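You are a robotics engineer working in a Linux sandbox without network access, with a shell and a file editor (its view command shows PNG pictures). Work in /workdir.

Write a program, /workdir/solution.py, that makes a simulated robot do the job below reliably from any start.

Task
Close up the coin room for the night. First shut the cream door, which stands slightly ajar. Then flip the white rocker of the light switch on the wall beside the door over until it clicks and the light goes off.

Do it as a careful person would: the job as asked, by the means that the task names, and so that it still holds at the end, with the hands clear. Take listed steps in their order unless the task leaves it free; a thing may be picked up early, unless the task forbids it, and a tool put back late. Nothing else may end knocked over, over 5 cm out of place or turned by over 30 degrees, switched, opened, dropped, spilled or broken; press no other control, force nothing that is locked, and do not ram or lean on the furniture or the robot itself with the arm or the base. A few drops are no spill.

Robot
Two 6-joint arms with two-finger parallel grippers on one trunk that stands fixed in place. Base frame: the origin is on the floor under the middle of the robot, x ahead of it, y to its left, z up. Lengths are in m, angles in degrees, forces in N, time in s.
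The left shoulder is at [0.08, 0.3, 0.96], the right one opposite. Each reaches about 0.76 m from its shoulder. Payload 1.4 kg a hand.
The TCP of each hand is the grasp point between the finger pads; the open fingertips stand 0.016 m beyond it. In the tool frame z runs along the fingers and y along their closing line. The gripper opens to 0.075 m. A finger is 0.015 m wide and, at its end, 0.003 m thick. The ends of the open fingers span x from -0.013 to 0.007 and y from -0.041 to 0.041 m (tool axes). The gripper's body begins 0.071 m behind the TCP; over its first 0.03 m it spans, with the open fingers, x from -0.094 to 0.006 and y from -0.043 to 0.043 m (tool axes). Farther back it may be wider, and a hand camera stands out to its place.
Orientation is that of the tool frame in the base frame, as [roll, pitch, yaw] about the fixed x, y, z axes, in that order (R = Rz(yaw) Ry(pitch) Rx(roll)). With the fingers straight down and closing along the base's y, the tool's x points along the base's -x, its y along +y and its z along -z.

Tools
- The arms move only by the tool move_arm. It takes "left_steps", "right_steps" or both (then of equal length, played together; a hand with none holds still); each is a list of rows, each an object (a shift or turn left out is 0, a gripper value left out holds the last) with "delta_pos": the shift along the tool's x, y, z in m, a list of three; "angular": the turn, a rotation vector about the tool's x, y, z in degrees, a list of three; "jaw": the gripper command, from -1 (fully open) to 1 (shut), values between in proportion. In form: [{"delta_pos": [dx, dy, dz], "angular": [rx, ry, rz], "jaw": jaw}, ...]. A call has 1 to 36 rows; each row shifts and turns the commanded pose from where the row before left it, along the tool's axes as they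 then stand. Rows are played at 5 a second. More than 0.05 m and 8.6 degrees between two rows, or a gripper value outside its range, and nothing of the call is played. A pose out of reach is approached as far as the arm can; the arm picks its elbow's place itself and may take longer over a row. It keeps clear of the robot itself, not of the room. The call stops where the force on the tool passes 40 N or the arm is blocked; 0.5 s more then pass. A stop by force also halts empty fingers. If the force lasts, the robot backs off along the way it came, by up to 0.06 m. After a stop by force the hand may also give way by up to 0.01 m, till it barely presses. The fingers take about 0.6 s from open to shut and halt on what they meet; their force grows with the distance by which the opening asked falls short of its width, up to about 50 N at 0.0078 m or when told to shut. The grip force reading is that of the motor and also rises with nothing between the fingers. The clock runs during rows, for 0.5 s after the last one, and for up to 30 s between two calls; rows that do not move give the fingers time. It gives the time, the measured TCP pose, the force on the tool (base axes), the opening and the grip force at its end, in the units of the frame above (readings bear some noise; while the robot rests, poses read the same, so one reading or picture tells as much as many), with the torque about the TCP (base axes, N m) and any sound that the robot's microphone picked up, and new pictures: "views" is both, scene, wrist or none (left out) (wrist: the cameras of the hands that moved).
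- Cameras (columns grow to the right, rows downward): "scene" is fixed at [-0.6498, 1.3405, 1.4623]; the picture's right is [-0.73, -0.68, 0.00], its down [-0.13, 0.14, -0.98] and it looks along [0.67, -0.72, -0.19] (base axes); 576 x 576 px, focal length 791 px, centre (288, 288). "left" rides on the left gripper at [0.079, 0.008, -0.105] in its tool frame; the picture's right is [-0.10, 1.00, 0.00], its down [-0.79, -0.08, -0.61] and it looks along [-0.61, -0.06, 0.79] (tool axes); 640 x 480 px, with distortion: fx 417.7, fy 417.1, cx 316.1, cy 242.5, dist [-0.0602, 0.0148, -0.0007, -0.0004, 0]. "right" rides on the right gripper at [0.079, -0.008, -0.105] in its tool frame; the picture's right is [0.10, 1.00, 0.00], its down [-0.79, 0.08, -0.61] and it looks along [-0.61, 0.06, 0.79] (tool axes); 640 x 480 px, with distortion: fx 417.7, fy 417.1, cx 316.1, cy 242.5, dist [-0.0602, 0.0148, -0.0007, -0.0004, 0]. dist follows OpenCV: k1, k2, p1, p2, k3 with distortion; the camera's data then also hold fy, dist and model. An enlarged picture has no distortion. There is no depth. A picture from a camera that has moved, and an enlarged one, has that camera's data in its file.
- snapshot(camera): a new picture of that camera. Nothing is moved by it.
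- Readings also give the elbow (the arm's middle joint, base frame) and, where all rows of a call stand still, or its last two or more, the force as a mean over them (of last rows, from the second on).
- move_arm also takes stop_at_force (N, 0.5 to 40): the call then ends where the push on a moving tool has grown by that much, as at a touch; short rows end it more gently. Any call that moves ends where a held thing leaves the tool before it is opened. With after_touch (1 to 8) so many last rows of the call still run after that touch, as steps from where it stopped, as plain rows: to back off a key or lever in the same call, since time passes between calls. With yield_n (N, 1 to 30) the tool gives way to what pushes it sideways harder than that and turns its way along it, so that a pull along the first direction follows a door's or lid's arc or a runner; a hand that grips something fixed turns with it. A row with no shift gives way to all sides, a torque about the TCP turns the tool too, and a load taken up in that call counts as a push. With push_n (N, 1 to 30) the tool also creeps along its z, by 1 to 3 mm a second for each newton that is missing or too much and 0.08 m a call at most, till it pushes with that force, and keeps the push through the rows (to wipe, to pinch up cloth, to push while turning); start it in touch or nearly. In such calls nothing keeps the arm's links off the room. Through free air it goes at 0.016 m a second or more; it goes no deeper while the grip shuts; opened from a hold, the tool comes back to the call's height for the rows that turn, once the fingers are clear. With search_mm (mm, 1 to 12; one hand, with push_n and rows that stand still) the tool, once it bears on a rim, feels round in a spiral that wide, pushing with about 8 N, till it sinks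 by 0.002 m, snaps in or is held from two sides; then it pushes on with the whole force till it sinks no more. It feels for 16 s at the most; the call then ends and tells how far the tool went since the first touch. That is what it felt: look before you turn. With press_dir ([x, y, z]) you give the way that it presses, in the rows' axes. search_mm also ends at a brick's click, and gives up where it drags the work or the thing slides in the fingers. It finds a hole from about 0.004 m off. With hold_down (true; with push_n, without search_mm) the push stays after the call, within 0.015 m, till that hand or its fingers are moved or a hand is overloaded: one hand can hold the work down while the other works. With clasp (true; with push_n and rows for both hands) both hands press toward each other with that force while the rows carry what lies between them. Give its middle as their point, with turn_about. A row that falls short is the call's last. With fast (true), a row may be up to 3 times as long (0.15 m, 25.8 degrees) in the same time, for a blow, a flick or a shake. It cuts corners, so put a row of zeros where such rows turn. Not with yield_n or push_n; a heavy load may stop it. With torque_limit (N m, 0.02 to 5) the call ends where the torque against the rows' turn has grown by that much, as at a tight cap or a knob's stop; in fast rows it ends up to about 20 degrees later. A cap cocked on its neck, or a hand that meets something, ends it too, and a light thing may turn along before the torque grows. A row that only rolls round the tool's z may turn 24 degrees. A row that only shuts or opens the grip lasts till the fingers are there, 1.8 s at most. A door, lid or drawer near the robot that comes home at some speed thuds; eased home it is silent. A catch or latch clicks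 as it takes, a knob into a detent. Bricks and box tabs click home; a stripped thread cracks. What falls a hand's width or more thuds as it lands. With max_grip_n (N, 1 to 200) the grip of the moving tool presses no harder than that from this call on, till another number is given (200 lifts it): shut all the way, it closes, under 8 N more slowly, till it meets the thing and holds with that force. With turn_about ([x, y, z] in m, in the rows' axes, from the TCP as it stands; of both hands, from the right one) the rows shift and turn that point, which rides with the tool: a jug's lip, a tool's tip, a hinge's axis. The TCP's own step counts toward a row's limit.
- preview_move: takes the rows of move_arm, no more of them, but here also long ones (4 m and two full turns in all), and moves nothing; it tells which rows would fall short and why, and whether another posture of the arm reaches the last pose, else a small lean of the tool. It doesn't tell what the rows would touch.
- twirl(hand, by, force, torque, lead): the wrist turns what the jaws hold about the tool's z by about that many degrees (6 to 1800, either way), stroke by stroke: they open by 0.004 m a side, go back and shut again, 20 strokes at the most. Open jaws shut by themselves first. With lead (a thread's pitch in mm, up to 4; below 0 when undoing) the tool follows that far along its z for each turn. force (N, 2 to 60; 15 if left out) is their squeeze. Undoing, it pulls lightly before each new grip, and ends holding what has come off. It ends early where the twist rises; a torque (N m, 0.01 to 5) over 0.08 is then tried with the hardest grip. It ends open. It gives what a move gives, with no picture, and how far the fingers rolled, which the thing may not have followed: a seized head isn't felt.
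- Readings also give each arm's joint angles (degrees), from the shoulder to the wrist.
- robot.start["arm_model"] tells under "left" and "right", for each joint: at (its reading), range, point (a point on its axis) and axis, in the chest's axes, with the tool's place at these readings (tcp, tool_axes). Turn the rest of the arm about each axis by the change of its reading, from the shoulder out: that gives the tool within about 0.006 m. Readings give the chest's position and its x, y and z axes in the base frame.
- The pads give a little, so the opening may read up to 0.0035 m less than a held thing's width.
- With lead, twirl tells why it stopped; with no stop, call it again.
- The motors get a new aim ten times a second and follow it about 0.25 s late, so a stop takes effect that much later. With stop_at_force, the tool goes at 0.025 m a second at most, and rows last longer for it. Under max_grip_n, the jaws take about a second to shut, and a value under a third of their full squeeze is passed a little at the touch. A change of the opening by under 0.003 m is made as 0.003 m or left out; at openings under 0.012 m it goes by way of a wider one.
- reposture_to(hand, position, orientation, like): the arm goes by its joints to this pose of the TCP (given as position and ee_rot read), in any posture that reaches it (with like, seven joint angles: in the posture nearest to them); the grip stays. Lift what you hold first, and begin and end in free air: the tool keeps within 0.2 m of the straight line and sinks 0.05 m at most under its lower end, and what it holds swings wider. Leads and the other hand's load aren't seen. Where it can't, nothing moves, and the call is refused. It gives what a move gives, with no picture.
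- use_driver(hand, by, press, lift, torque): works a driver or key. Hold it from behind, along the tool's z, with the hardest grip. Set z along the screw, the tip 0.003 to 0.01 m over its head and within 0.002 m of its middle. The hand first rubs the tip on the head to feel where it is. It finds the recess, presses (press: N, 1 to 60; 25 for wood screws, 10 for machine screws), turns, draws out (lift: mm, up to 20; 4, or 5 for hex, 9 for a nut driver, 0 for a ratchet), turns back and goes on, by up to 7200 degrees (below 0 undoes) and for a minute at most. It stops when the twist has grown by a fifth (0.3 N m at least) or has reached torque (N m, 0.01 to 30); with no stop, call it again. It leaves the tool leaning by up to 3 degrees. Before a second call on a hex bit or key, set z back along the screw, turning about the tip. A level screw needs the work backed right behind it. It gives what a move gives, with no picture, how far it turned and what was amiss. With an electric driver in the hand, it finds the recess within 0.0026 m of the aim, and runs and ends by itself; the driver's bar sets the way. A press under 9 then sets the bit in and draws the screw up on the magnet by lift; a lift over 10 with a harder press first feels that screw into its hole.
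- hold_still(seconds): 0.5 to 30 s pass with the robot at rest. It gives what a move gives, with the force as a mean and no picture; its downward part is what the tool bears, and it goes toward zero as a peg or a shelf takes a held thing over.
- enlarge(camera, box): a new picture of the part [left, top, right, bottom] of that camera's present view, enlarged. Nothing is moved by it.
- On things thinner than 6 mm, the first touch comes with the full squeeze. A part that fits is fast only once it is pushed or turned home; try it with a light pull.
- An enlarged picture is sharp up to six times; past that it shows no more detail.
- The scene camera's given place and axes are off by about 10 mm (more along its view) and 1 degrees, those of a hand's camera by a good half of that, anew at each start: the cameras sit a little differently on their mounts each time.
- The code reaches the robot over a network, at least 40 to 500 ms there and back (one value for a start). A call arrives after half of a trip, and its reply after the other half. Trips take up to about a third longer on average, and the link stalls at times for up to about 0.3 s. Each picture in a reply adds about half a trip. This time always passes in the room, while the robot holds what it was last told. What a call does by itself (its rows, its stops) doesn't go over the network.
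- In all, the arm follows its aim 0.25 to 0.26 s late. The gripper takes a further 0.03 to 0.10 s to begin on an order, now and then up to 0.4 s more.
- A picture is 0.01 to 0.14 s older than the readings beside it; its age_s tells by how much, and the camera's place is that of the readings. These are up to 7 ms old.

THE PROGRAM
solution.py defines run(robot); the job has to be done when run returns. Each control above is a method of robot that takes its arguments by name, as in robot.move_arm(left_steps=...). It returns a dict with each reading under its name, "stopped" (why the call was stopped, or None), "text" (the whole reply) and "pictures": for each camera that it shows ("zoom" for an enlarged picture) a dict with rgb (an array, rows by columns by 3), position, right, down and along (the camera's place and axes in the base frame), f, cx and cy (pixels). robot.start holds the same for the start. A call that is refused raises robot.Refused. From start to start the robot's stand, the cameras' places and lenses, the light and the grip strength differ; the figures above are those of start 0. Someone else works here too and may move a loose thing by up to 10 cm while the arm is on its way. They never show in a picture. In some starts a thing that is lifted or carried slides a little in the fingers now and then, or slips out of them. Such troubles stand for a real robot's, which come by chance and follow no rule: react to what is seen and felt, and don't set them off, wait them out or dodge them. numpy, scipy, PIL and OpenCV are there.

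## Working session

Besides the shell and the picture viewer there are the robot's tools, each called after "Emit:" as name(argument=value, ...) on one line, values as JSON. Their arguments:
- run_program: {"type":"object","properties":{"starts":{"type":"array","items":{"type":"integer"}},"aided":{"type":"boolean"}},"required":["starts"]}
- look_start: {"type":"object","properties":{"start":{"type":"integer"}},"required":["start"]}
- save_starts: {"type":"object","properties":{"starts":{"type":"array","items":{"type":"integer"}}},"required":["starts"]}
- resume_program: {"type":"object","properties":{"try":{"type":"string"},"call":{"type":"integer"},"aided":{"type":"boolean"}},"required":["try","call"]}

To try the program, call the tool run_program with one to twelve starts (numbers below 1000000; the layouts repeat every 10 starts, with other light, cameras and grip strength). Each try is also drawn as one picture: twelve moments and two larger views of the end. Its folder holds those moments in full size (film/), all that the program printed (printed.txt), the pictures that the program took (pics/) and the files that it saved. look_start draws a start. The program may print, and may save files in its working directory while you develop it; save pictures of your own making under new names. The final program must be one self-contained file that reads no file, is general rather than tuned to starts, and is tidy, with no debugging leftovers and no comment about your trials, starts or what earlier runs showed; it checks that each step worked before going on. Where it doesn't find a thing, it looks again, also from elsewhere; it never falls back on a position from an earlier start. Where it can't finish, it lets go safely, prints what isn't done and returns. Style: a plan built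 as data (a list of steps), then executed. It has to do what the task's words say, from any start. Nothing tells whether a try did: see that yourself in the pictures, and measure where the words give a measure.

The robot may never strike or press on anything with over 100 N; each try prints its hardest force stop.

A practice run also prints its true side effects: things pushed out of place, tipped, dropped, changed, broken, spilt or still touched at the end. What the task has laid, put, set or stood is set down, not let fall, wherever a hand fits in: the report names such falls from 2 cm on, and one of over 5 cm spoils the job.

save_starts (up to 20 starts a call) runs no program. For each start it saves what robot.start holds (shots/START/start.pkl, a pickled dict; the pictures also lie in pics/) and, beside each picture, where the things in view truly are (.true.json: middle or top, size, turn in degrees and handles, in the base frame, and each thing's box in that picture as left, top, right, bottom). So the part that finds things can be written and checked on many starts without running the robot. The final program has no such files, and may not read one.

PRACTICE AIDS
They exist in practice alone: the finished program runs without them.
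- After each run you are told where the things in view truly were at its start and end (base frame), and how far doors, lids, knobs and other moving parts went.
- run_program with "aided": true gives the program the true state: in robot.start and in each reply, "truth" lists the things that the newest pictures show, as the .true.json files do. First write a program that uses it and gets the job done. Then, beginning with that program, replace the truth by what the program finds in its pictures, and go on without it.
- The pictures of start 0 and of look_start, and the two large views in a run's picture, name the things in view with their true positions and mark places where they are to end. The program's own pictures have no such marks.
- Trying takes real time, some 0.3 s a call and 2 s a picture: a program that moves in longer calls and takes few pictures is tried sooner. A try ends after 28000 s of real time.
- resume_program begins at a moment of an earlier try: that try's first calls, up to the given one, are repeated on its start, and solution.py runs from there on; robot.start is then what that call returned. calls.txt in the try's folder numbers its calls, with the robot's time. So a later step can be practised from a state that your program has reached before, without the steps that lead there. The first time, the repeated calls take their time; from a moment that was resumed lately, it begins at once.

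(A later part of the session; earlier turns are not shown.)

View /workdir/my/m_scene.png

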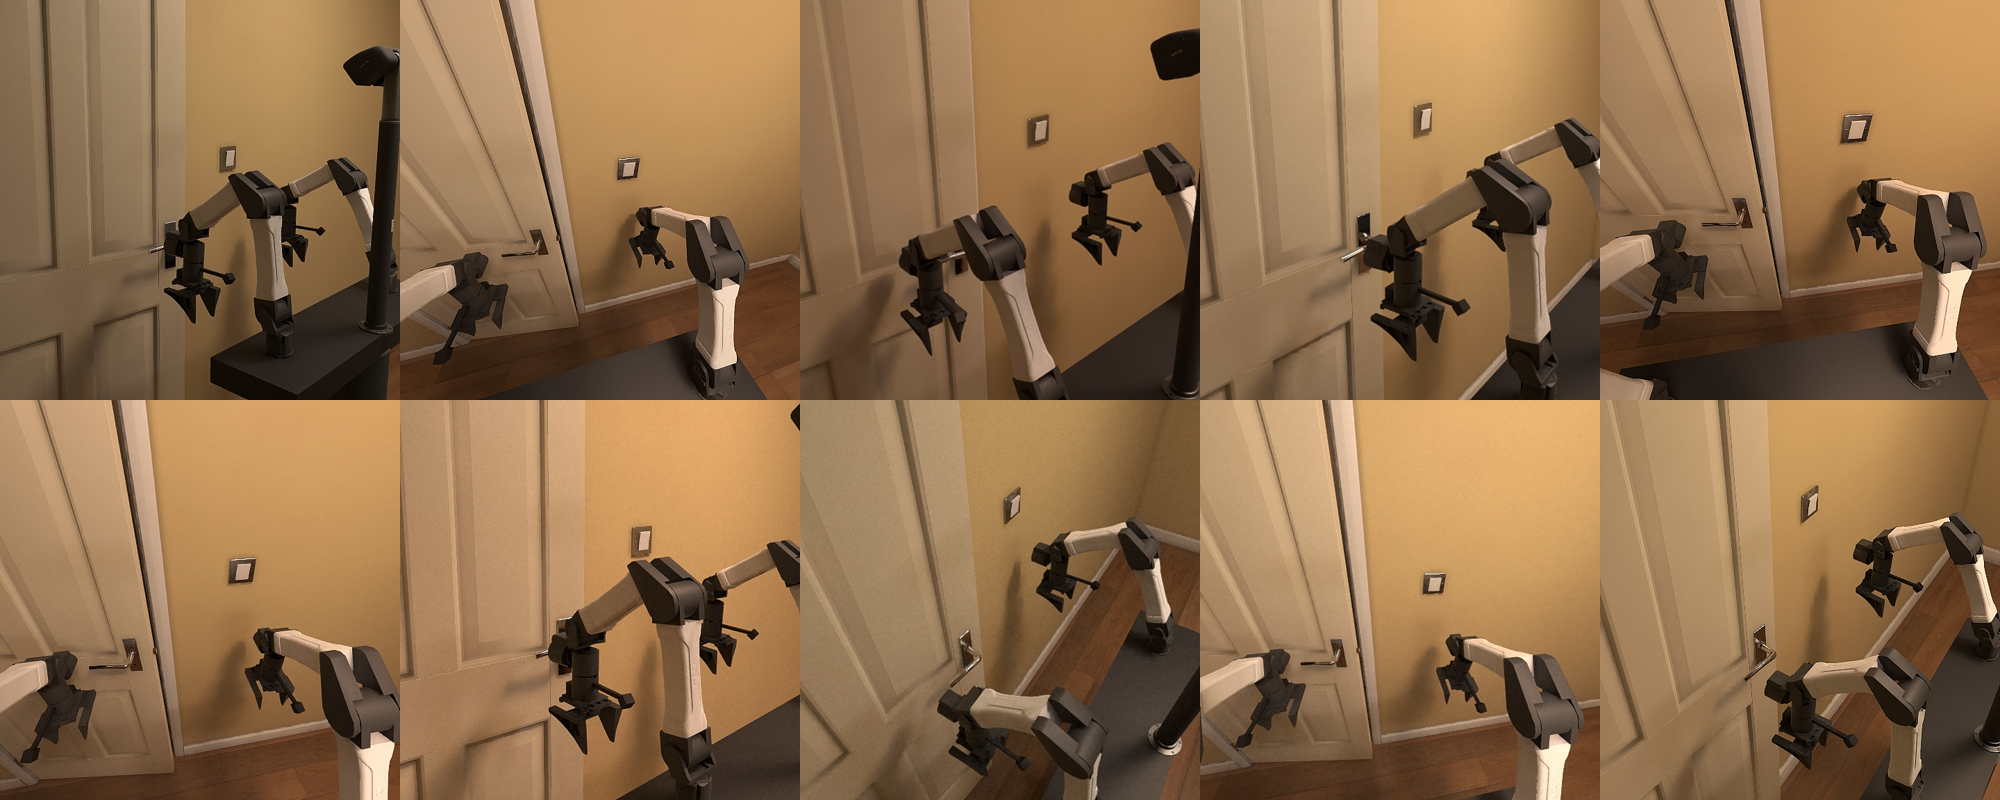

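View /workdir/my/m_left.png

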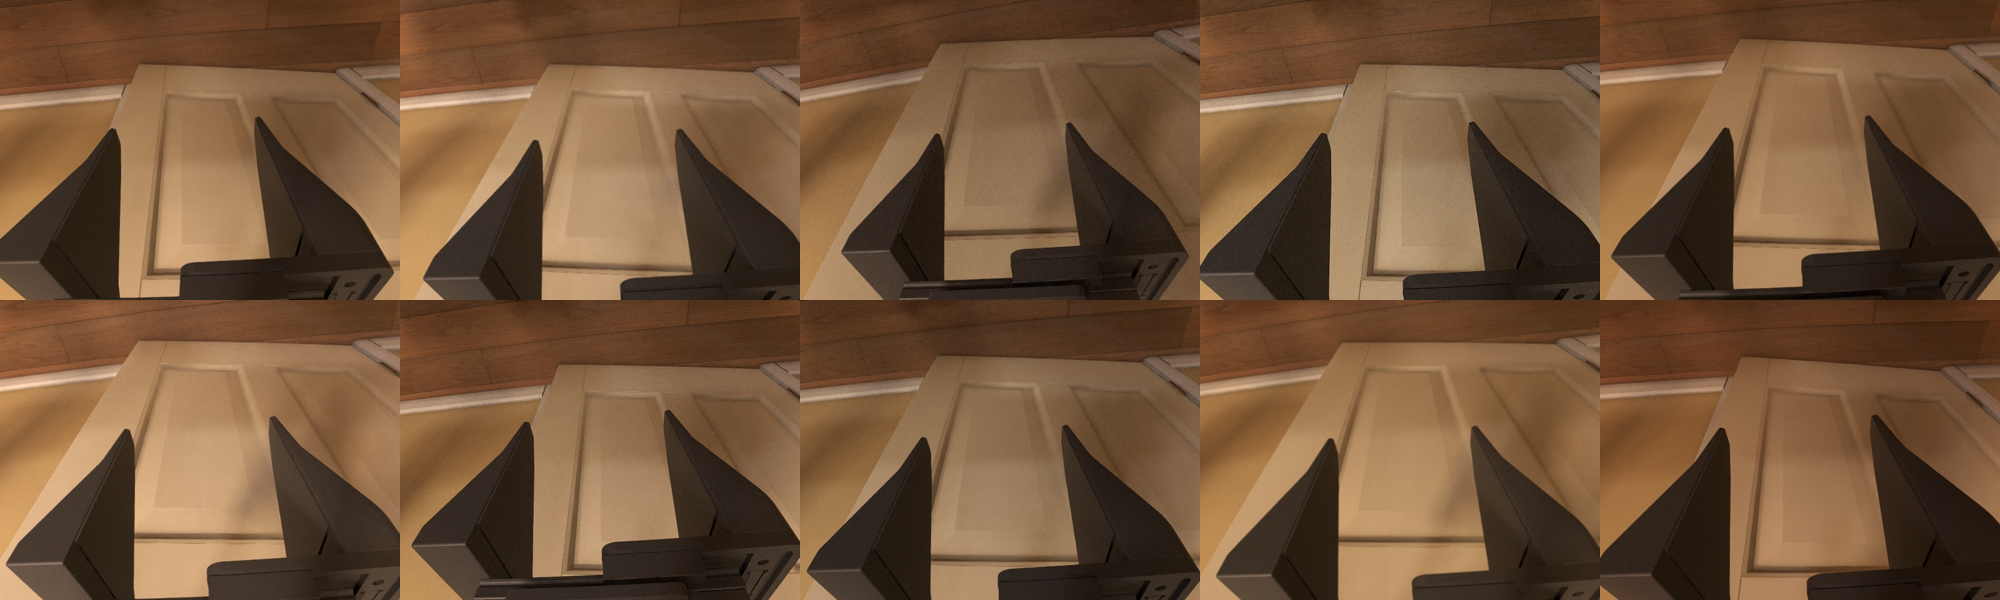

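View /workdir/my/m_right.png

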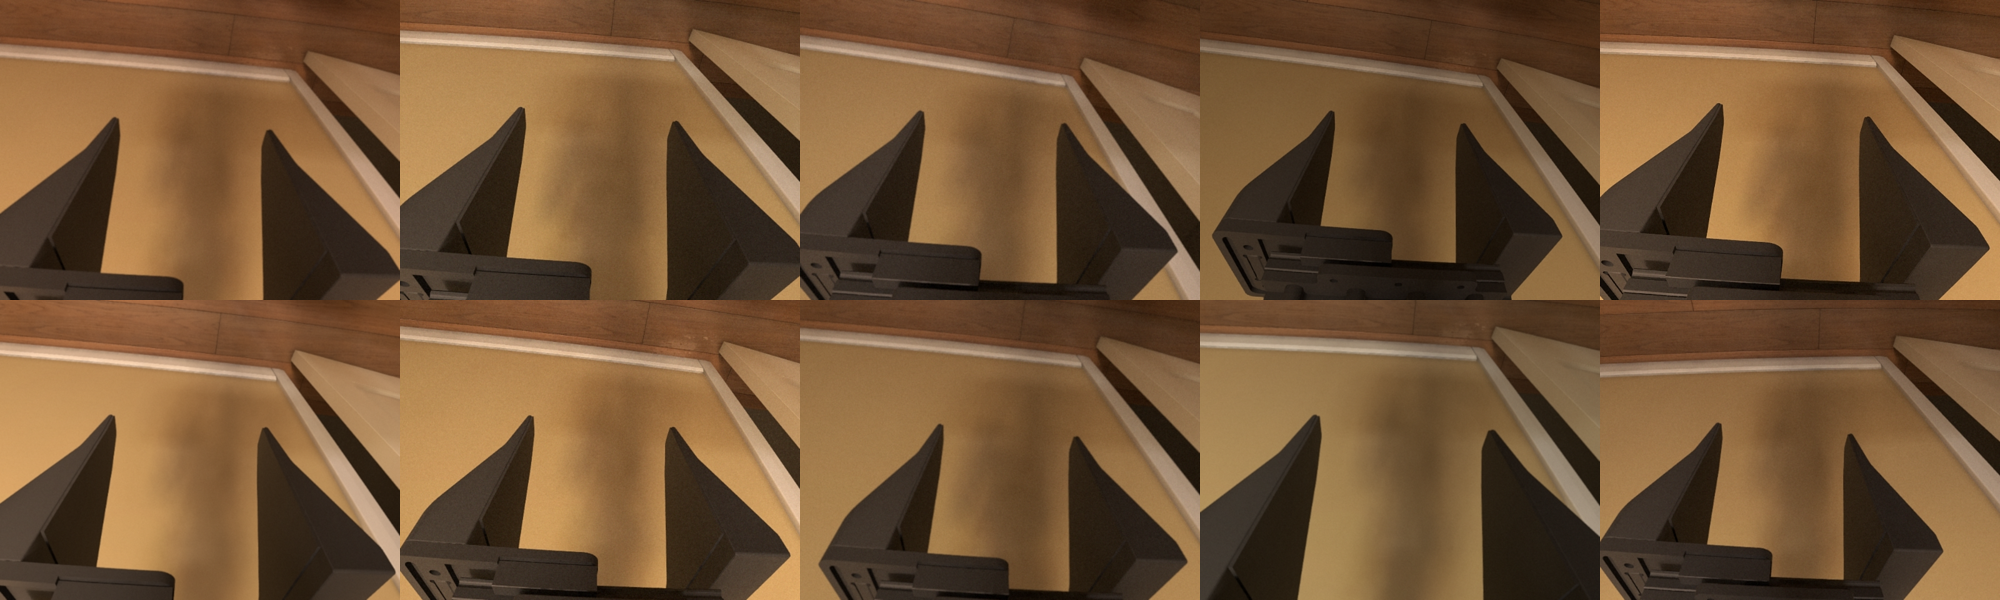

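```bash
cd /workdir; python3 -c "
import pickle,pprint
for i in range(20):
    d=pickle.load(open(f'shots/{i}/start.pkl','rb'))
    print(i,d['left_position'],d['left_ee_rot'],d['right_position'],d['right_ee_rot'],d['chest position'],d['left_joint angles'],d['pictures']['left']['f'],d['pictures']['right']['f'],d['pictures']['left']['rgb'].shape)
"
```

```text
0 [0.3063, 0.3001, 0.8849] [179.7, 0.2, 179.5] [0.3974, -0.3015, 0.8845] [-179.9, 0.0, 180.0] [0.0, -0.0001, 0.96] [0.2, 7.9, 0.0, 118.3, 53.7, 90.3, -0.2] 417.7 417.7 (480, 640, 3)
1 [0.3074, 0.3004, 0.8855] [-179.7, 0.6, -180.0] [0.3977, -0.3028, 0.8842] [-179.7, 0.1, -180.0] [0.0003, 0.0001, 0.96] [-0.3, 7.8, 0.0, 118.2, 53.4, 89.7, -0.3] 417.7 417.7 (480, 640, 3)
2 [0.3965, 0.3031, 0.8855] [179.6, 0.0, -180.0] [0.3981, -0.3026, 0.8845] [-179.6, 0.2, -180.0] [0.0001, 0.0001, 0.96] [-0.2, 26.6, 0.0, 93.3, 60.1, 90.4, -0.3] 417.7 417.7 (480, 640, 3)
3 [0.3055, 0.2979, 0.8848] [-179.7, 0.0, 179.5] [0.3984, -0.2981, 0.8843] [179.8, 0.3, -179.5] [0.0, -0.0002, 0.9601] [0.3, 7.9, 0.0, 118.3, 53.8, 89.7, -0.2] 417.7 417.7 (480, 640, 3)
4 [0.3026, 0.2976, 0.8907] [-179.6, -0.8, 179.5] [0.3979, -0.2986, 0.8842] [179.7, 0.2, -179.6] [-0.0, 0.0001, 0.9599] [0.3, 7.6, 0.0, 117.4, 55.8, 89.6, -0.2] 417.7 417.7 (480, 640, 3)
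5 [0.3967, 0.3027, 0.8857] [179.6, 0.0, 180.0] [0.3979, -0.3017, 0.8843] [-179.8, 0.1, -179.9] [-0.0, -0.0, 0.9601] [-0.2, 26.6, 0.0, 93.3, 60.1, 90.4, -0.2] 417.7 417.7 (480, 640, 3)
6 [0.3057, 0.298, 0.8848] [-179.6, 0.1, 179.5] [0.3945, -0.2974, 0.8843] [179.7, -0.6, -179.4] [0.0001, 0.0001, 0.9601] [0.3, 7.9, 0.0, 118.3, 53.7, 89.6, -0.3] 417.7 417.7 (480, 640, 3)
7 [0.306, 0.3023, 0.8845] [179.7, 0.1, 180.0] [0.3973, -0.2996, 0.8843] [-179.8, 0.0, -179.6] [-0.0002, -0.0001, 0.9597] [-0.3, 7.9, 0.0, 118.3, 53.6, 90.3, -0.3] 417.7 417.7 (480, 640, 3)
8 [0.3968, 0.3028, 0.8851] [179.7, 0.0, -180.0] [0.3937, -0.2992, 0.8843] [-179.9, -0.8, -179.5] [-0.0001, -0.0001, 0.9601] [-0.3, 26.7, 0.0, 93.3, 60.1, 90.3, -0.3] 417.7 417.7 (480, 640, 3)
9 [0.305, 0.3018, 0.8844] [179.8, -0.1, -180.0] [0.3973, -0.3014, 0.8841] [179.8, 0.1, -180.0] [-0.0001, -0.0, 0.96] [-0.2, 8.0, 0.0, 118.4, 53.8, 90.2, -0.3] 417.7 417.7 (480, 640, 3)
10 [0.3056, 0.3018, 0.8845] [179.7, 0.1, -180.0] [0.3971, -0.2976, 0.8842] [179.8, 0.0, -179.4] [0.0, -0.0, 0.96] [-0.2, 7.9, 0.0, 118.4, 53.6, 90.3, -0.3] 417.7 417.7 (480, 640, 3)
11 [0.3076, 0.3021, 0.8856] [179.7, 0.5, -180.0] [0.3978, -0.3026, 0.8845] [-179.7, 0.2, -180.0] [-0.0001, -0.0001, 0.9601] [-0.2, 7.8, 0.0, 118.2, 53.5, 90.3, -0.2] 417.7 417.7 (480, 640, 3)
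12 [0.3966, 0.3028, 0.8855] [179.6, 0.0, -180.0] [0.398, -0.3028, 0.8845] [-179.6, 0.2, -180.0] [-0.0001, 0.0001, 0.9599] [-0.2, 26.6, 0.0, 93.3, 60.1, 90.4, -0.3] 417.7 417.7 (480, 640, 3)
13 [0.3059, 0.3024, 0.8852] [179.7, 0.1, -179.9] [0.3982, -0.2983, 0.8846] [179.8, 0.3, -179.5] [0.0, -0.0001, 0.96] [-0.3, 7.9, 0.0, 118.2, 53.8, 90.3, -0.2] 417.7 417.7 (480, 640, 3)
14 [0.3023, 0.2976, 0.8909] [-179.6, -0.8, 179.5] [0.3979, -0.2986, 0.8845] [179.7, 0.2, -179.6] [-0.0, 0.0001, 0.9601] [0.3, 7.6, 0.0, 117.4, 55.8, 89.6, -0.2] 417.7 417.7 (480, 640, 3)
15 [0.3965, 0.3022, 0.8856] [179.9, 0.0, -179.9] [0.3977, -0.3017, 0.8845] [-179.8, 0.1, -179.9] [0.0001, -0.0, 0.96] [-0.3, 26.6, 0.0, 93.3, 60.1, 90.1, -0.2] 417.7 417.7 (480, 640, 3)
16 [0.3056, 0.3024, 0.8847] [179.6, 0.1, -180.0] [0.3946, -0.2973, 0.8844] [179.7, -0.6, -179.4] [-0.0001, -0.0002, 0.96] [-0.3, 7.9, 0.0, 118.3, 53.7, 90.4, -0.3] 417.7 417.7 (480, 640, 3)
17 [0.3062, 0.3006, 0.8852] [-179.7, 0.2, 180.0] [0.3976, -0.3029, 0.8846] [-179.7, 0.1, 179.9] [-0.0001, -0.0, 0.9602] [-0.3, 7.9, 0.0, 118.3, 53.7, 89.7, -0.3] 417.7 417.7 (480, 640, 3)
18 [0.3966, 0.3024, 0.8858] [179.9, 0.0, 180.0] [0.3937, -0.3026, 0.8841] [-179.6, -0.8, -179.9] [0.0, -0.0, 0.9601] [-0.3, 26.6, 0.0, 93.3, 60.1, 90.1, -0.3] 417.7 417.7 (480, 640, 3)
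19 [0.3051, 0.2984, 0.8844] [-179.7, -0.1, 179.5] [0.3972, -0.3012, 0.8842] [179.8, 0.1, -180.0] [-0.0002, 0.0001, 0.9599] [0.3, 8.0, 0.0, 118.3, 53.8, 89.7, -0.3] 417.7 417.7 (480, 640, 3)
```

Emit:
look_start(start=4)

```text
clock: 0.0
left_position: [0.3026, 0.2976, 0.8907]
left_ee_rot: [-179.6, -0.8, 179.5]
left_contact_force: [-0.9, 0.2, -0.1]
left_ft_torque: [-0.02, 0.01, 0.02]
left_gripper_width: 0.075
left_grip_force: 0.1
left_joint angles: [0.3, 7.6, 0.0, 117.4, 55.8, 89.6, -0.2]
left_elbow: [0.1149, 0.3, 1.2219]
right_position: [0.3979, -0.2986, 0.8842]
right_ee_rot: [179.7, 0.2, -179.6]
right_contact_force: [0.9, 0.3, -0.2]
right_ft_torque: [0.01, 0.02, 0.01]
right_gripper_width: 0.075
right_grip_force: 0.0
right_joint angles: [0.1, 26.8, 0.0, 93.3, 59.7, 89.7, -0.3]
right_elbow: [0.1988, -0.3001, 1.196]
chest position: [-0.0, 0.0001, 0.9599]
chest axes: [[1.0, 0.0, 0.0], [0.0, 1.0, 0.0], [0.0, 0.0, 1.0]]
head pan, tilt: [-6.9, 43.8]
pictures: runs/002_start4/pics/000_scene.png, runs/002_start4/pics/000_right.png, runs/002_start4/pics/000_left.png
```

View /workdir/runs/002_start4/pics/000_scene.png

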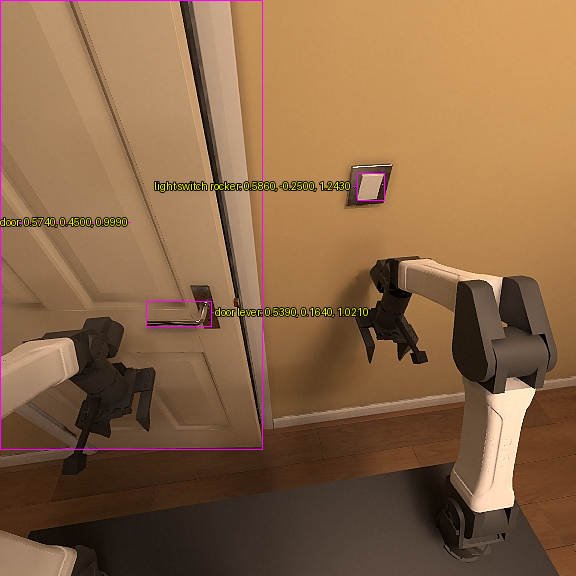

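```bash
cd /workdir; python3 -c "
import pickle,numpy as np
from scipy.spatial.transform import Rotation as Ro
np.set_printoptions(precision=3,suppress=True,linewidth=200)
for i in range(20):
    d=pickle.load(open(f'shots/{i}/start.pkl','rb'))
    for h in ('left','right'):
        R=Ro.from_euler('xyz',d[h+'_ee_rot'],degrees=True).as_matrix(); p=np.array(d[h+'_position']); c=d['pictures'][h]
        print(i,h,R.T@(c['position']-p),R.T@c['right'],R.T@c['along'],c['f'],c['cx'],c['cy'],c.get('dist'))
    print([k for k in d if 'head' in k])
"
```

```text
0 left [ 0.079  0.008 -0.104] [-0.097  0.995  0.001] [-0.609 -0.06   0.791] 417.7 316.1 242.5 [-0.06   0.015 -0.001 -0.     0.   ]
0 right [ 0.08  -0.008 -0.104] [0.098 0.995 0.001] [-0.61   0.059  0.79 ] 417.7 316.1 242.5 [-0.06   0.015 -0.001 -0.     0.   ]
[]
1 left [ 0.079  0.008 -0.104] [-0.097  0.995  0.   ] [-0.609 -0.06   0.791] 417.7 316.1 242.5 [-0.06   0.015 -0.001 -0.     0.   ]
1 right [ 0.08  -0.007 -0.105] [ 0.098  0.995 -0.   ] [-0.61  0.06  0.79] 417.7 316.1 242.5 [-0.06   0.015 -0.001 -0.     0.   ]
['head pan, tilt']
2 left [ 0.078  0.007 -0.102] [-0.099  0.995 -0.001] [-0.608 -0.06   0.792] 417.7 316.1 242.5 [-0.06   0.015 -0.001 -0.     0.   ]
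2 right [ 0.08  -0.007 -0.105] [ 0.096  0.995 -0.001] [-0.609  0.06   0.791] 417.7 316.1 242.5 [-0.06   0.015 -0.001 -0.     0.   ]
[]
3 left [ 0.08   0.008 -0.104] [-0.096  0.995  0.002] [-0.609 -0.06   0.791] 417.7 316.1 242.5 [-0.06   0.015 -0.001 -0.     0.   ]
3 right [ 0.079 -0.008 -0.105] [0.099 0.995 0.002] [-0.609  0.059  0.791] 417.7 316.1 242.5 [-0.06   0.015 -0.001 -0.     0.   ]
[]
4 left [ 0.08   0.008 -0.103] [-0.096  0.995 -0.001] [-0.609 -0.058  0.791] 417.7 316.1 242.5 [-0.06   0.015 -0.001 -0.     0.   ]
4 right [ 0.079 -0.008 -0.105] [ 0.098  0.995 -0.001] [-0.61   0.061  0.79 ] 417.7 316.1 242.5 [-0.06   0.015 -0.001 -0.     0.   ]
['head pan, tilt']
5 left [ 0.08   0.008 -0.104] [-0.096  0.995  0.001] [-0.611 -0.06   0.79 ] 417.7 316.1 242.5 [-0.06   0.015 -0.001 -0.     0.   ]
5 right [ 0.08  -0.008 -0.105] [0.099 0.995 0.001] [-0.611  0.06   0.79 ] 417.7 316.1 242.5 [-0.06   0.015 -0.001 -0.     0.   ]
['head pan, tilt']
6 left [ 0.079  0.008 -0.103] [-0.097  0.995 -0.   ] [-0.608 -0.059  0.792] 417.7 316.1 242.5 [-0.06   0.015 -0.001 -0.     0.   ]
6 right [ 0.079 -0.008 -0.105] [ 0.099  0.995 -0.   ] [-0.608  0.061  0.792] 417.7 316.1 242.5 [-0.06   0.015 -0.001 -0.     0.   ]
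[]
7 left [ 0.079  0.008 -0.104] [-0.099  0.995 -0.002] [-0.608 -0.059  0.792] 417.7 316.1 242.5 [-0.06   0.015 -0.001 -0.     0.   ]
7 right [ 0.08  -0.008 -0.104] [ 0.097  0.995 -0.001] [-0.608  0.06   0.791] 417.7 316.1 242.5 [-0.06   0.015 -0.001 -0.     0.   ]
[]
8 left [ 0.079  0.008 -0.104] [-0.097  0.995 -0.001] [-0.608 -0.058  0.792] 417.7 316.1 242.5 [-0.06   0.015 -0.001 -0.     0.   ]
8 right [ 0.079 -0.007 -0.105] [ 0.098  0.995 -0.002] [-0.608  0.062  0.791] 417.7 316.1 242.5 [-0.06   0.015 -0.001 -0.     0.   ]
['head pan, tilt']
9 left [ 0.079  0.007 -0.103] [-0.098  0.995  0.001] [-0.609 -0.061  0.791] 417.7 316.1 242.5 [-0.06   0.015 -0.001 -0.     0.   ]
9 right [ 0.079 -0.007 -0.105] [0.097 0.995 0.001] [-0.609  0.059  0.791] 417.7 316.1 242.5 [-0.06   0.015 -0.001 -0.     0.   ]
[]
10 left [ 0.079  0.008 -0.104] [-0.1    0.995  0.003] [-0.609 -0.063  0.791] 417.7 316.1 242.5 [-0.06   0.015 -0.001 -0.     0.   ]
10 right [ 0.079 -0.008 -0.105] [0.095 0.995 0.002] [-0.609  0.056  0.791] 417.7 316.1 242.5 [-0.06   0.015 -0.001 -0.     0.   ]
[]
11 left [ 0.08   0.007 -0.103] [-0.098  0.995 -0.001] [-0.61  -0.059  0.79 ] 417.7 316.1 242.5 [-0.06   0.015 -0.001 -0.     0.   ]
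11 right [ 0.079 -0.008 -0.104] [ 0.097  0.995 -0.001] [-0.609  0.06   0.791] 417.7 316.1 242.5 [-0.06   0.015 -0.001 -0.     0.   ]
[]
12 left [ 0.079  0.009 -0.104] [-0.097  0.995 -0.   ] [-0.609 -0.059  0.791] 417.7 316.1 242.5 [-0.06   0.015 -0.001 -0.     0.   ]
12 right [ 0.079 -0.008 -0.105] [ 0.099  0.995 -0.   ] [-0.609  0.061  0.791] 417.7 316.1 242.5 [-0.06   0.015 -0.001 -0.     0.   ]
['head pan, tilt']
13 left [ 0.078  0.007 -0.103] [-0.097  0.995 -0.001] [-0.609 -0.059  0.791] 417.7 316.1 242.5 [-0.06   0.015 -0.001 -0.     0.   ]
13 right [ 0.079 -0.007 -0.104] [0.098 0.995 0.   ] [-0.609  0.06   0.791] 417.7 316.1 242.5 [-0.06   0.015 -0.001 -0.     0.   ]
[]
14 left [ 0.078  0.007 -0.103] [-0.098  0.995  0.001] [-0.609 -0.061  0.791] 417.7 316.1 242.5 [-0.06   0.015 -0.001 -0.     0.   ]
14 right [ 0.079 -0.007 -0.104] [0.097 0.995 0.   ] [-0.61   0.059  0.79 ] 417.7 316.1 242.5 [-0.06   0.015 -0.001 -0.     0.   ]
[]
15 left [ 0.08   0.008 -0.103] [-0.098  0.995  0.001] [-0.609 -0.061  0.791] 417.7 316.1 242.5 [-0.06   0.015 -0.001 -0.     0.   ]
15 right [ 0.079 -0.008 -0.104] [0.098 0.995 0.001] [-0.609  0.059  0.791] 417.7 316.1 242.5 [-0.06   0.015 -0.001 -0.     0.   ]
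[]
16 left [ 0.079  0.008 -0.104] [-0.098  0.995 -0.   ] [-0.609 -0.06   0.791] 417.7 316.1 242.5 [-0.06   0.015 -0.001 -0.     0.   ]
16 right [ 0.08  -0.008 -0.105] [ 0.098  0.995 -0.001] [-0.61   0.061  0.79 ] 417.7 316.1 242.5 [-0.06   0.015 -0.001 -0.     0.   ]
[]
17 left [ 0.08   0.008 -0.103] [-0.096  0.995 -0.001] [-0.61  -0.059  0.79 ] 417.7 316.1 242.5 [-0.06   0.015 -0.001 -0.     0.   ]
17 right [ 0.079 -0.008 -0.104] [0.1   0.995 0.001] [-0.61  0.06  0.79] 417.7 316.1 242.5 [-0.06   0.015 -0.001 -0.     0.   ]
['head pan, tilt']
18 left [ 0.079  0.007 -0.103] [-0.096  0.995  0.   ] [-0.61  -0.059  0.79 ] 417.7 316.1 242.5 [-0.06   0.015 -0.001 -0.     0.   ]
18 right [ 0.079 -0.007 -0.105] [ 0.098  0.995 -0.   ] [-0.609  0.06   0.791] 417.7 316.1 242.5 [-0.06   0.015 -0.001 -0.     0.   ]
[]
19 left [ 0.08   0.008 -0.103] [-0.097  0.995  0.   ] [-0.608 -0.06   0.792] 417.7 316.1 242.5 [-0.06   0.015 -0.001 -0.     0.   ]
19 right [ 0.079 -0.008 -0.104] [ 0.098  0.995 -0.001] [-0.607  0.061  0.792] 417.7 316.1 242.5 [-0.06   0.015 -0.001 -0.     0.   ]
[]
```

```bash
cd /workdir; for i in 0 3 8 9; do cat shots/$i/pics/000_right.json; echo; done; python3 -c "
import pickle,numpy as np
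from PIL import Image
W=Image.new('RGB',(1280,960))
for k,i in enumerate((0,3,8,9)):
    d=pickle.load(open(f'shots/{i}/start.pkl','rb'))
    a=d['pictures']['right']['rgb']; b=np.array(Image.open(f'shots/{i}/pics/000_right.png'))
    print(a.shape,b.shape,np.abs(a.astype(int)-b).mean(), d['right_gripper_width'])
    W.paste(Image.fromarray(a),((k%2)*640,(k//2)*480))
W.save('my/t.png')
"
```

```text
{"position": [0.3177, -0.3093, 0.989], "right": [-0.098, 0.9952, -0.0026], "down": [0.7862, 0.0789, 0.613], "along": [0.6103, 0.0581, -0.79], "f": 417.7, "cx": 316.1, "cy": 242.5, "fy": 417.1, "dist": [-0.0602, 0.0148, -0.0007, -0.0004, 0], "model": "radial", "age_s": 0.035}
{"position": [0.3188, -0.3073, 0.9884], "right": [-0.1074, 0.9942, 0.0011], "down": [0.7828, 0.084, 0.6165], "along": [0.6129, 0.067, -0.7873], "f": 417.7, "cx": 316.1, "cy": 242.5, "fy": 417.1, "dist": [-0.0602, 0.0148, -0.0007, -0.0004, 0], "model": "radial", "age_s": 0.118}
{"position": [0.3158, -0.3071, 0.9902], "right": [-0.1071, 0.9942, 0.0015], "down": [0.7955, 0.0848, 0.6], "along": [0.5964, 0.0654, -0.8], "f": 417.7, "cx": 316.1, "cy": 242.5, "fy": 417.1, "dist": [-0.0602, 0.0148, -0.0007, -0.0004, 0], "model": "radial", "age_s": 0.047}
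{"position": [0.3181, -0.3092, 0.9886], "right": [-0.0969, 0.9953, 0.0027], "down": [0.7865, 0.0749, 0.6131], "along": [0.61, 0.0616, -0.7901], "f": 417.7, "cx": 316.1, "cy": 242.5, "fy": 417.1, "dist": [-0.0602, 0.0148, -0.0007, -0.0004, 0], "model": "radial", "age_s": 0.032}
(480, 640, 3) (480, 640, 3) 0.0 0.075
(480, 640, 3) (480, 640, 3) 0.0 0.075
(480, 640, 3) (480, 640, 3) 0.0 0.0751
(480, 640, 3) (480, 640, 3) 0.0 0.0749
```

View /workdir/my/t.png

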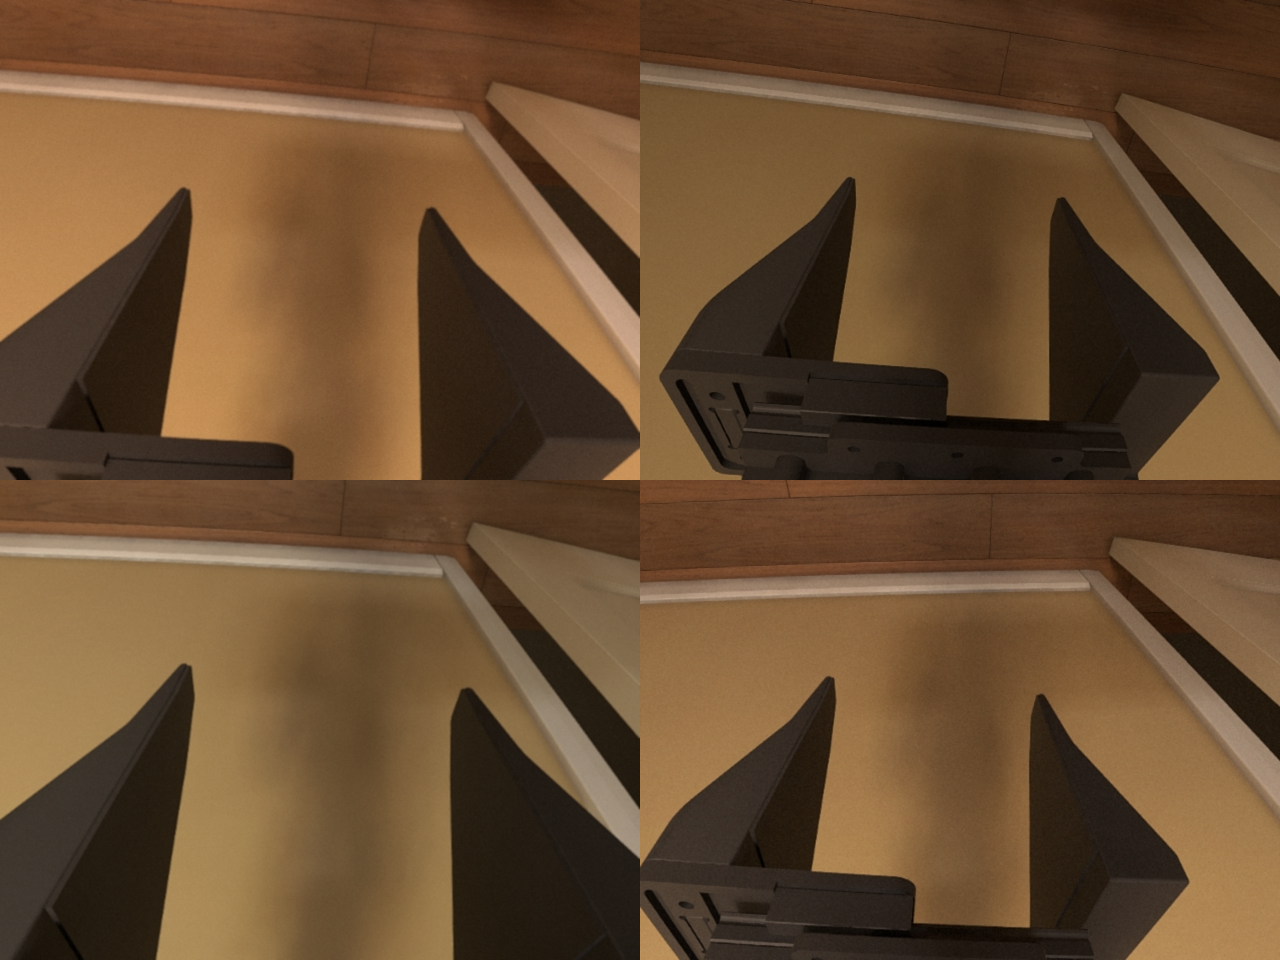

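```bash
cd /workdir; cat > solution.py <<'EOF'
import numpy as np, pickle
from scipy.spatial.transform import Rotation as Ro
np.set_printoptions(precision=4,suppress=True,linewidth=200)
FWD=np.array([[0,0,1.],[0,1,0],[-1,0,0]])
LOG=[]
class Arm:
    def __init__(s,robot,h):
        s.robot=robot;s.h=h;s.r=robot.start
        s.p,s.R=s.meas()
    def meas(s):
        return np.array(s.r[s.h+'_position']),Ro.from_euler('xyz',s.r[s.h+'_ee_rot'],degrees=True).as_matrix()
    def go(s,p,R=None,jaw=None,step=0.03,tag='',**kw):
        R=s.R if R is None else R
        p=np.array(p,float)
        rv=Ro.from_matrix(s.R.T@R).as_rotvec()
        n=int(max(1,np.ceil(np.linalg.norm(p-s.p)/step),np.ceil(np.degrees(np.linalg.norm(rv))/7)))
        rows=[];Rc=s.R
        for i in range(n):
            row={'delta_pos':list(map(float,Rc.T@(p-s.p)/n)),'angular':list(map(float,np.degrees(rv)/n))}
            if jaw is not None: row['jaw']=jaw
            rows.append(row);Rc=Rc@Ro.from_rotvec(rv/n).as_matrix()
        s.r=s.robot.move_arm(**{s.h+'_steps':rows},**kw)
        s.p,s.R=p,R
        mp,mR=s.meas()
        print('---',tag,'cmd',p,'meas',mp,'rot err',Ro.from_matrix(mR@R.T).as_rotvec(degrees=True),'stopped',s.r['stopped'])
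        print(s.r['text'])
        LOG.append((tag,s.h,s.r))
        return s.r
def run(robot):
    T={t['name']:t for t in robot.start['truth']['things']} if isinstance(robot.start['truth'],dict) else {t['name']:t for t in robot.start['truth']}
    print(T)
    sw=np.array(T['light switch rocker']['pivot']);lv=np.array(T['door lever']['pivot'])
    L=Arm(robot,'left');Rr=Arm(robot,'right')
    Rr.go([0.36,-0.28,1.15],FWD,views='both',tag='look')
    Rr.go([0.36,-0.28,1.15],FWD,jaw=1,views='wrist',tag='still')
    Rr.go([0.36,-0.28,1.15],FWD,views='none',tag='still')
    L.go([0.36,0.28,1.0],FWD,views='both',tag='look')
    L.go([0.36,0.2,0.95],FWD,views='wrist',tag='look')
    L.go([0.42,lv[1]+0.01,1.17],FWD,jaw=1,views='both',tag='pre')
    L.go([lv[0]-0.05,lv[1]+0.01,1.17],FWD,views='wrist',tag='pre')
    for i in range(16):
        r=L.go(L.p+[0.01,0,0],step=0.005,views='both' if i%4==3 else 'none',tag='push')
        if r['stopped']: break
    L.go(L.p-[0.15,0,0],views='both',tag='back')
    for d in (0.2,0.12,0.06,0.035):
        Rr.go(sw+[-d,0,0.022],views='wrist',tag='near')
    for i in range(10):
        r=Rr.go(Rr.p+[0.003,0,0],views='both' if i%3==0 else 'none',tag='press')
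        if r['stopped'] or 'click' in r['text']: break
    Rr.go(Rr.p-[0.1,0,0],views='both',tag='back')
    pickle.dump(LOG,open('log.pkl','wb'))
EOF
```

```text
(no output)
```

Emit:
run_program(starts=[0], aided=true)

```text
start 0: the program ran to its end; ended at 55 s after 36 calls; force stops 1, the hardest at 40 N; side effects: none; picture: runs/003_start0/film.png
truly, at the start (base frame, m): door middle [0.624, 0.5, 0.999], turned to 7.0 degrees (shut 0.0, open 100.0); light switch rocker middle [0.636, -0.2, 1.243], turned to 7.0 degrees (shut -7.0, open 7.0); door lever middle [0.589, 0.214, 1.021], turned to -0.0 degrees (shut 0.0, open 40.0)
truly, at the end (base frame, m): door middle [0.662, 0.5, 0.999], turned to 1.5 degrees (shut 0.0, open 100.0); light switch rocker middle [0.636, -0.2, 1.243], turned to -6.9 degrees (shut -7.0, open 7.0); door lever middle [0.655, 0.211, 1.021], turned to -0.0 degrees (shut 0.0, open 40.0)
truly, parts that move: door turns from 0 (shut) to 100 (open) degrees: 7 at the start, 1.2 to 7 on the way, 1.5 at the end; light switch rocker turns from -7 (shut) to 7 (open) degrees: 7 at the start, -6.9 to 7 on the way, -6.9 at the end; door lever turns from 0 (shut) to 40 (open) degrees: -0 at the start, -0 to 11.3 on the way, -0 at the end
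ripper_width: 0.0
left_grip_force: 0.0
left_joint angles: [16.5, -12.7, 0.0, 98.5, 12.0, 106.6, 0.7]
left_elbow: [0.0241, 0.311, 1.2181]
right_position: [0.6168, -0.2001, 1.2648]
right_ee_rot: [63.3, 89.7, 63.2]
right_contact_force: [-9.7, 0.1, -7.9]
right_ft_torque: [0.06, -0.12, -0.08]
right_gripper_width: 0.0
right_grip_force: 36.2
right_joint angles: [14.4, 16.6, 0.0, 65.0, 8.3, 104.6, 0.3]
right_elbow: [0.152, -0.2759, 1.2131]
right joints allow a turn about the tool's z of: [110.0, -110.0]
chest position: [0.0001, -0.0001, 0.9602]
chest axes: [[1.0, 0.0, 0.0], [0.0, 1.0, 0.0], [0.0, 0.0, 1.0]]
stops so far: 1, the hardest at 40 N
--- press cmd [ 0.623 -0.2    1.265] meas [ 0.6195 -0.2007  1.2648] rot err [ 0.3387 -0.2129 -0.1   ] stopped None
clock: 52.5
left_position: [0.4832, 0.2238, 1.2194]
left_ee_rot: [168.4, 82.3, 168.5]
left_contact_force: [2.6, -1.0, 2.8]
left_ft_torque: [0.0, -0.07, -0.07]
left_gripper_width: 0.0
left_grip_force: 0.0
left_joint angles: [16.5, -12.7, 0.0, 98.5, 12.0, 106.6, 0.7]
left_elbow: [0.0241, 0.311, 1.2181]
right_position: [0.6195, -0.2007, 1.2648]
right_ee_rot: [57.9, 89.6, 57.8]
right_contact_force: [-5.9, -0.4, -3.5]
right_ft_torque: [-0.04, -0.04, -0.04]
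right_gripper_width: 0.0
right_grip_force: 35.7
right_joint angles: [14.2, 17.2, 0.0, 64.3, 8.4, 104.3, 0.3]
right_elbow: [0.1551, -0.276, 1.2119]
right joints allow a turn about the tool's z of: [110.0, -110.0]
chest position: [0.0001, -0.0001, 0.9602]
chest axes: [[1.0, 0.0, 0.0], [0.0, 1.0, 0.0], [0.0, 0.0, 1.0]]
heard: click
stops so far: 1, the hardest at 40 N
--- back cmd [ 0.523 -0.2    1.265] meas [ 0.5247 -0.2018  1.2602] rot err [0.1517 0.5805 0.1   ] stopped None
clock: 54.2
left_position: [0.4831, 0.2238, 1.2193]
left_ee_rot: [168.4, 82.3, 168.5]
left_contact_force: [3.0, 0.6, 1.7]
left_ft_torque: [0.01, -0.05, -0.05]
left_gripper_width: 0.0
left_grip_force: 0.0
left_joint angles: [16.5, -12.7, 0.0, 98.6, 12.0, 106.6, 0.7]
left_elbow: [0.0241, 0.311, 1.2181]
right_position: [0.5247, -0.2018, 1.2602]
right_ee_rot: [165.3, 89.4, 165.4]
right_contact_force: [5.9, 0.5, 5.3]
right_ft_torque: [0.0, 0.05, 0.08]
right_gripper_width: 0.0
right_grip_force: 35.8
right_joint angles: [18.1, -3.8, 0.0, 88.3, 6.1, 108.0, 0.3]
right_elbow: [0.0619, -0.2989, 1.223]
right joints allow a turn about the tool's z of: [110.0, -110.0]
chest position: [0.0001, -0.0001, 0.9602]
chest axes: [[1.0, 0.0, 0.0], [0.0, 1.0, 0.0], [0.0, 0.0, 1.0]]
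stops so far: 1, the hardest at 40 N
```

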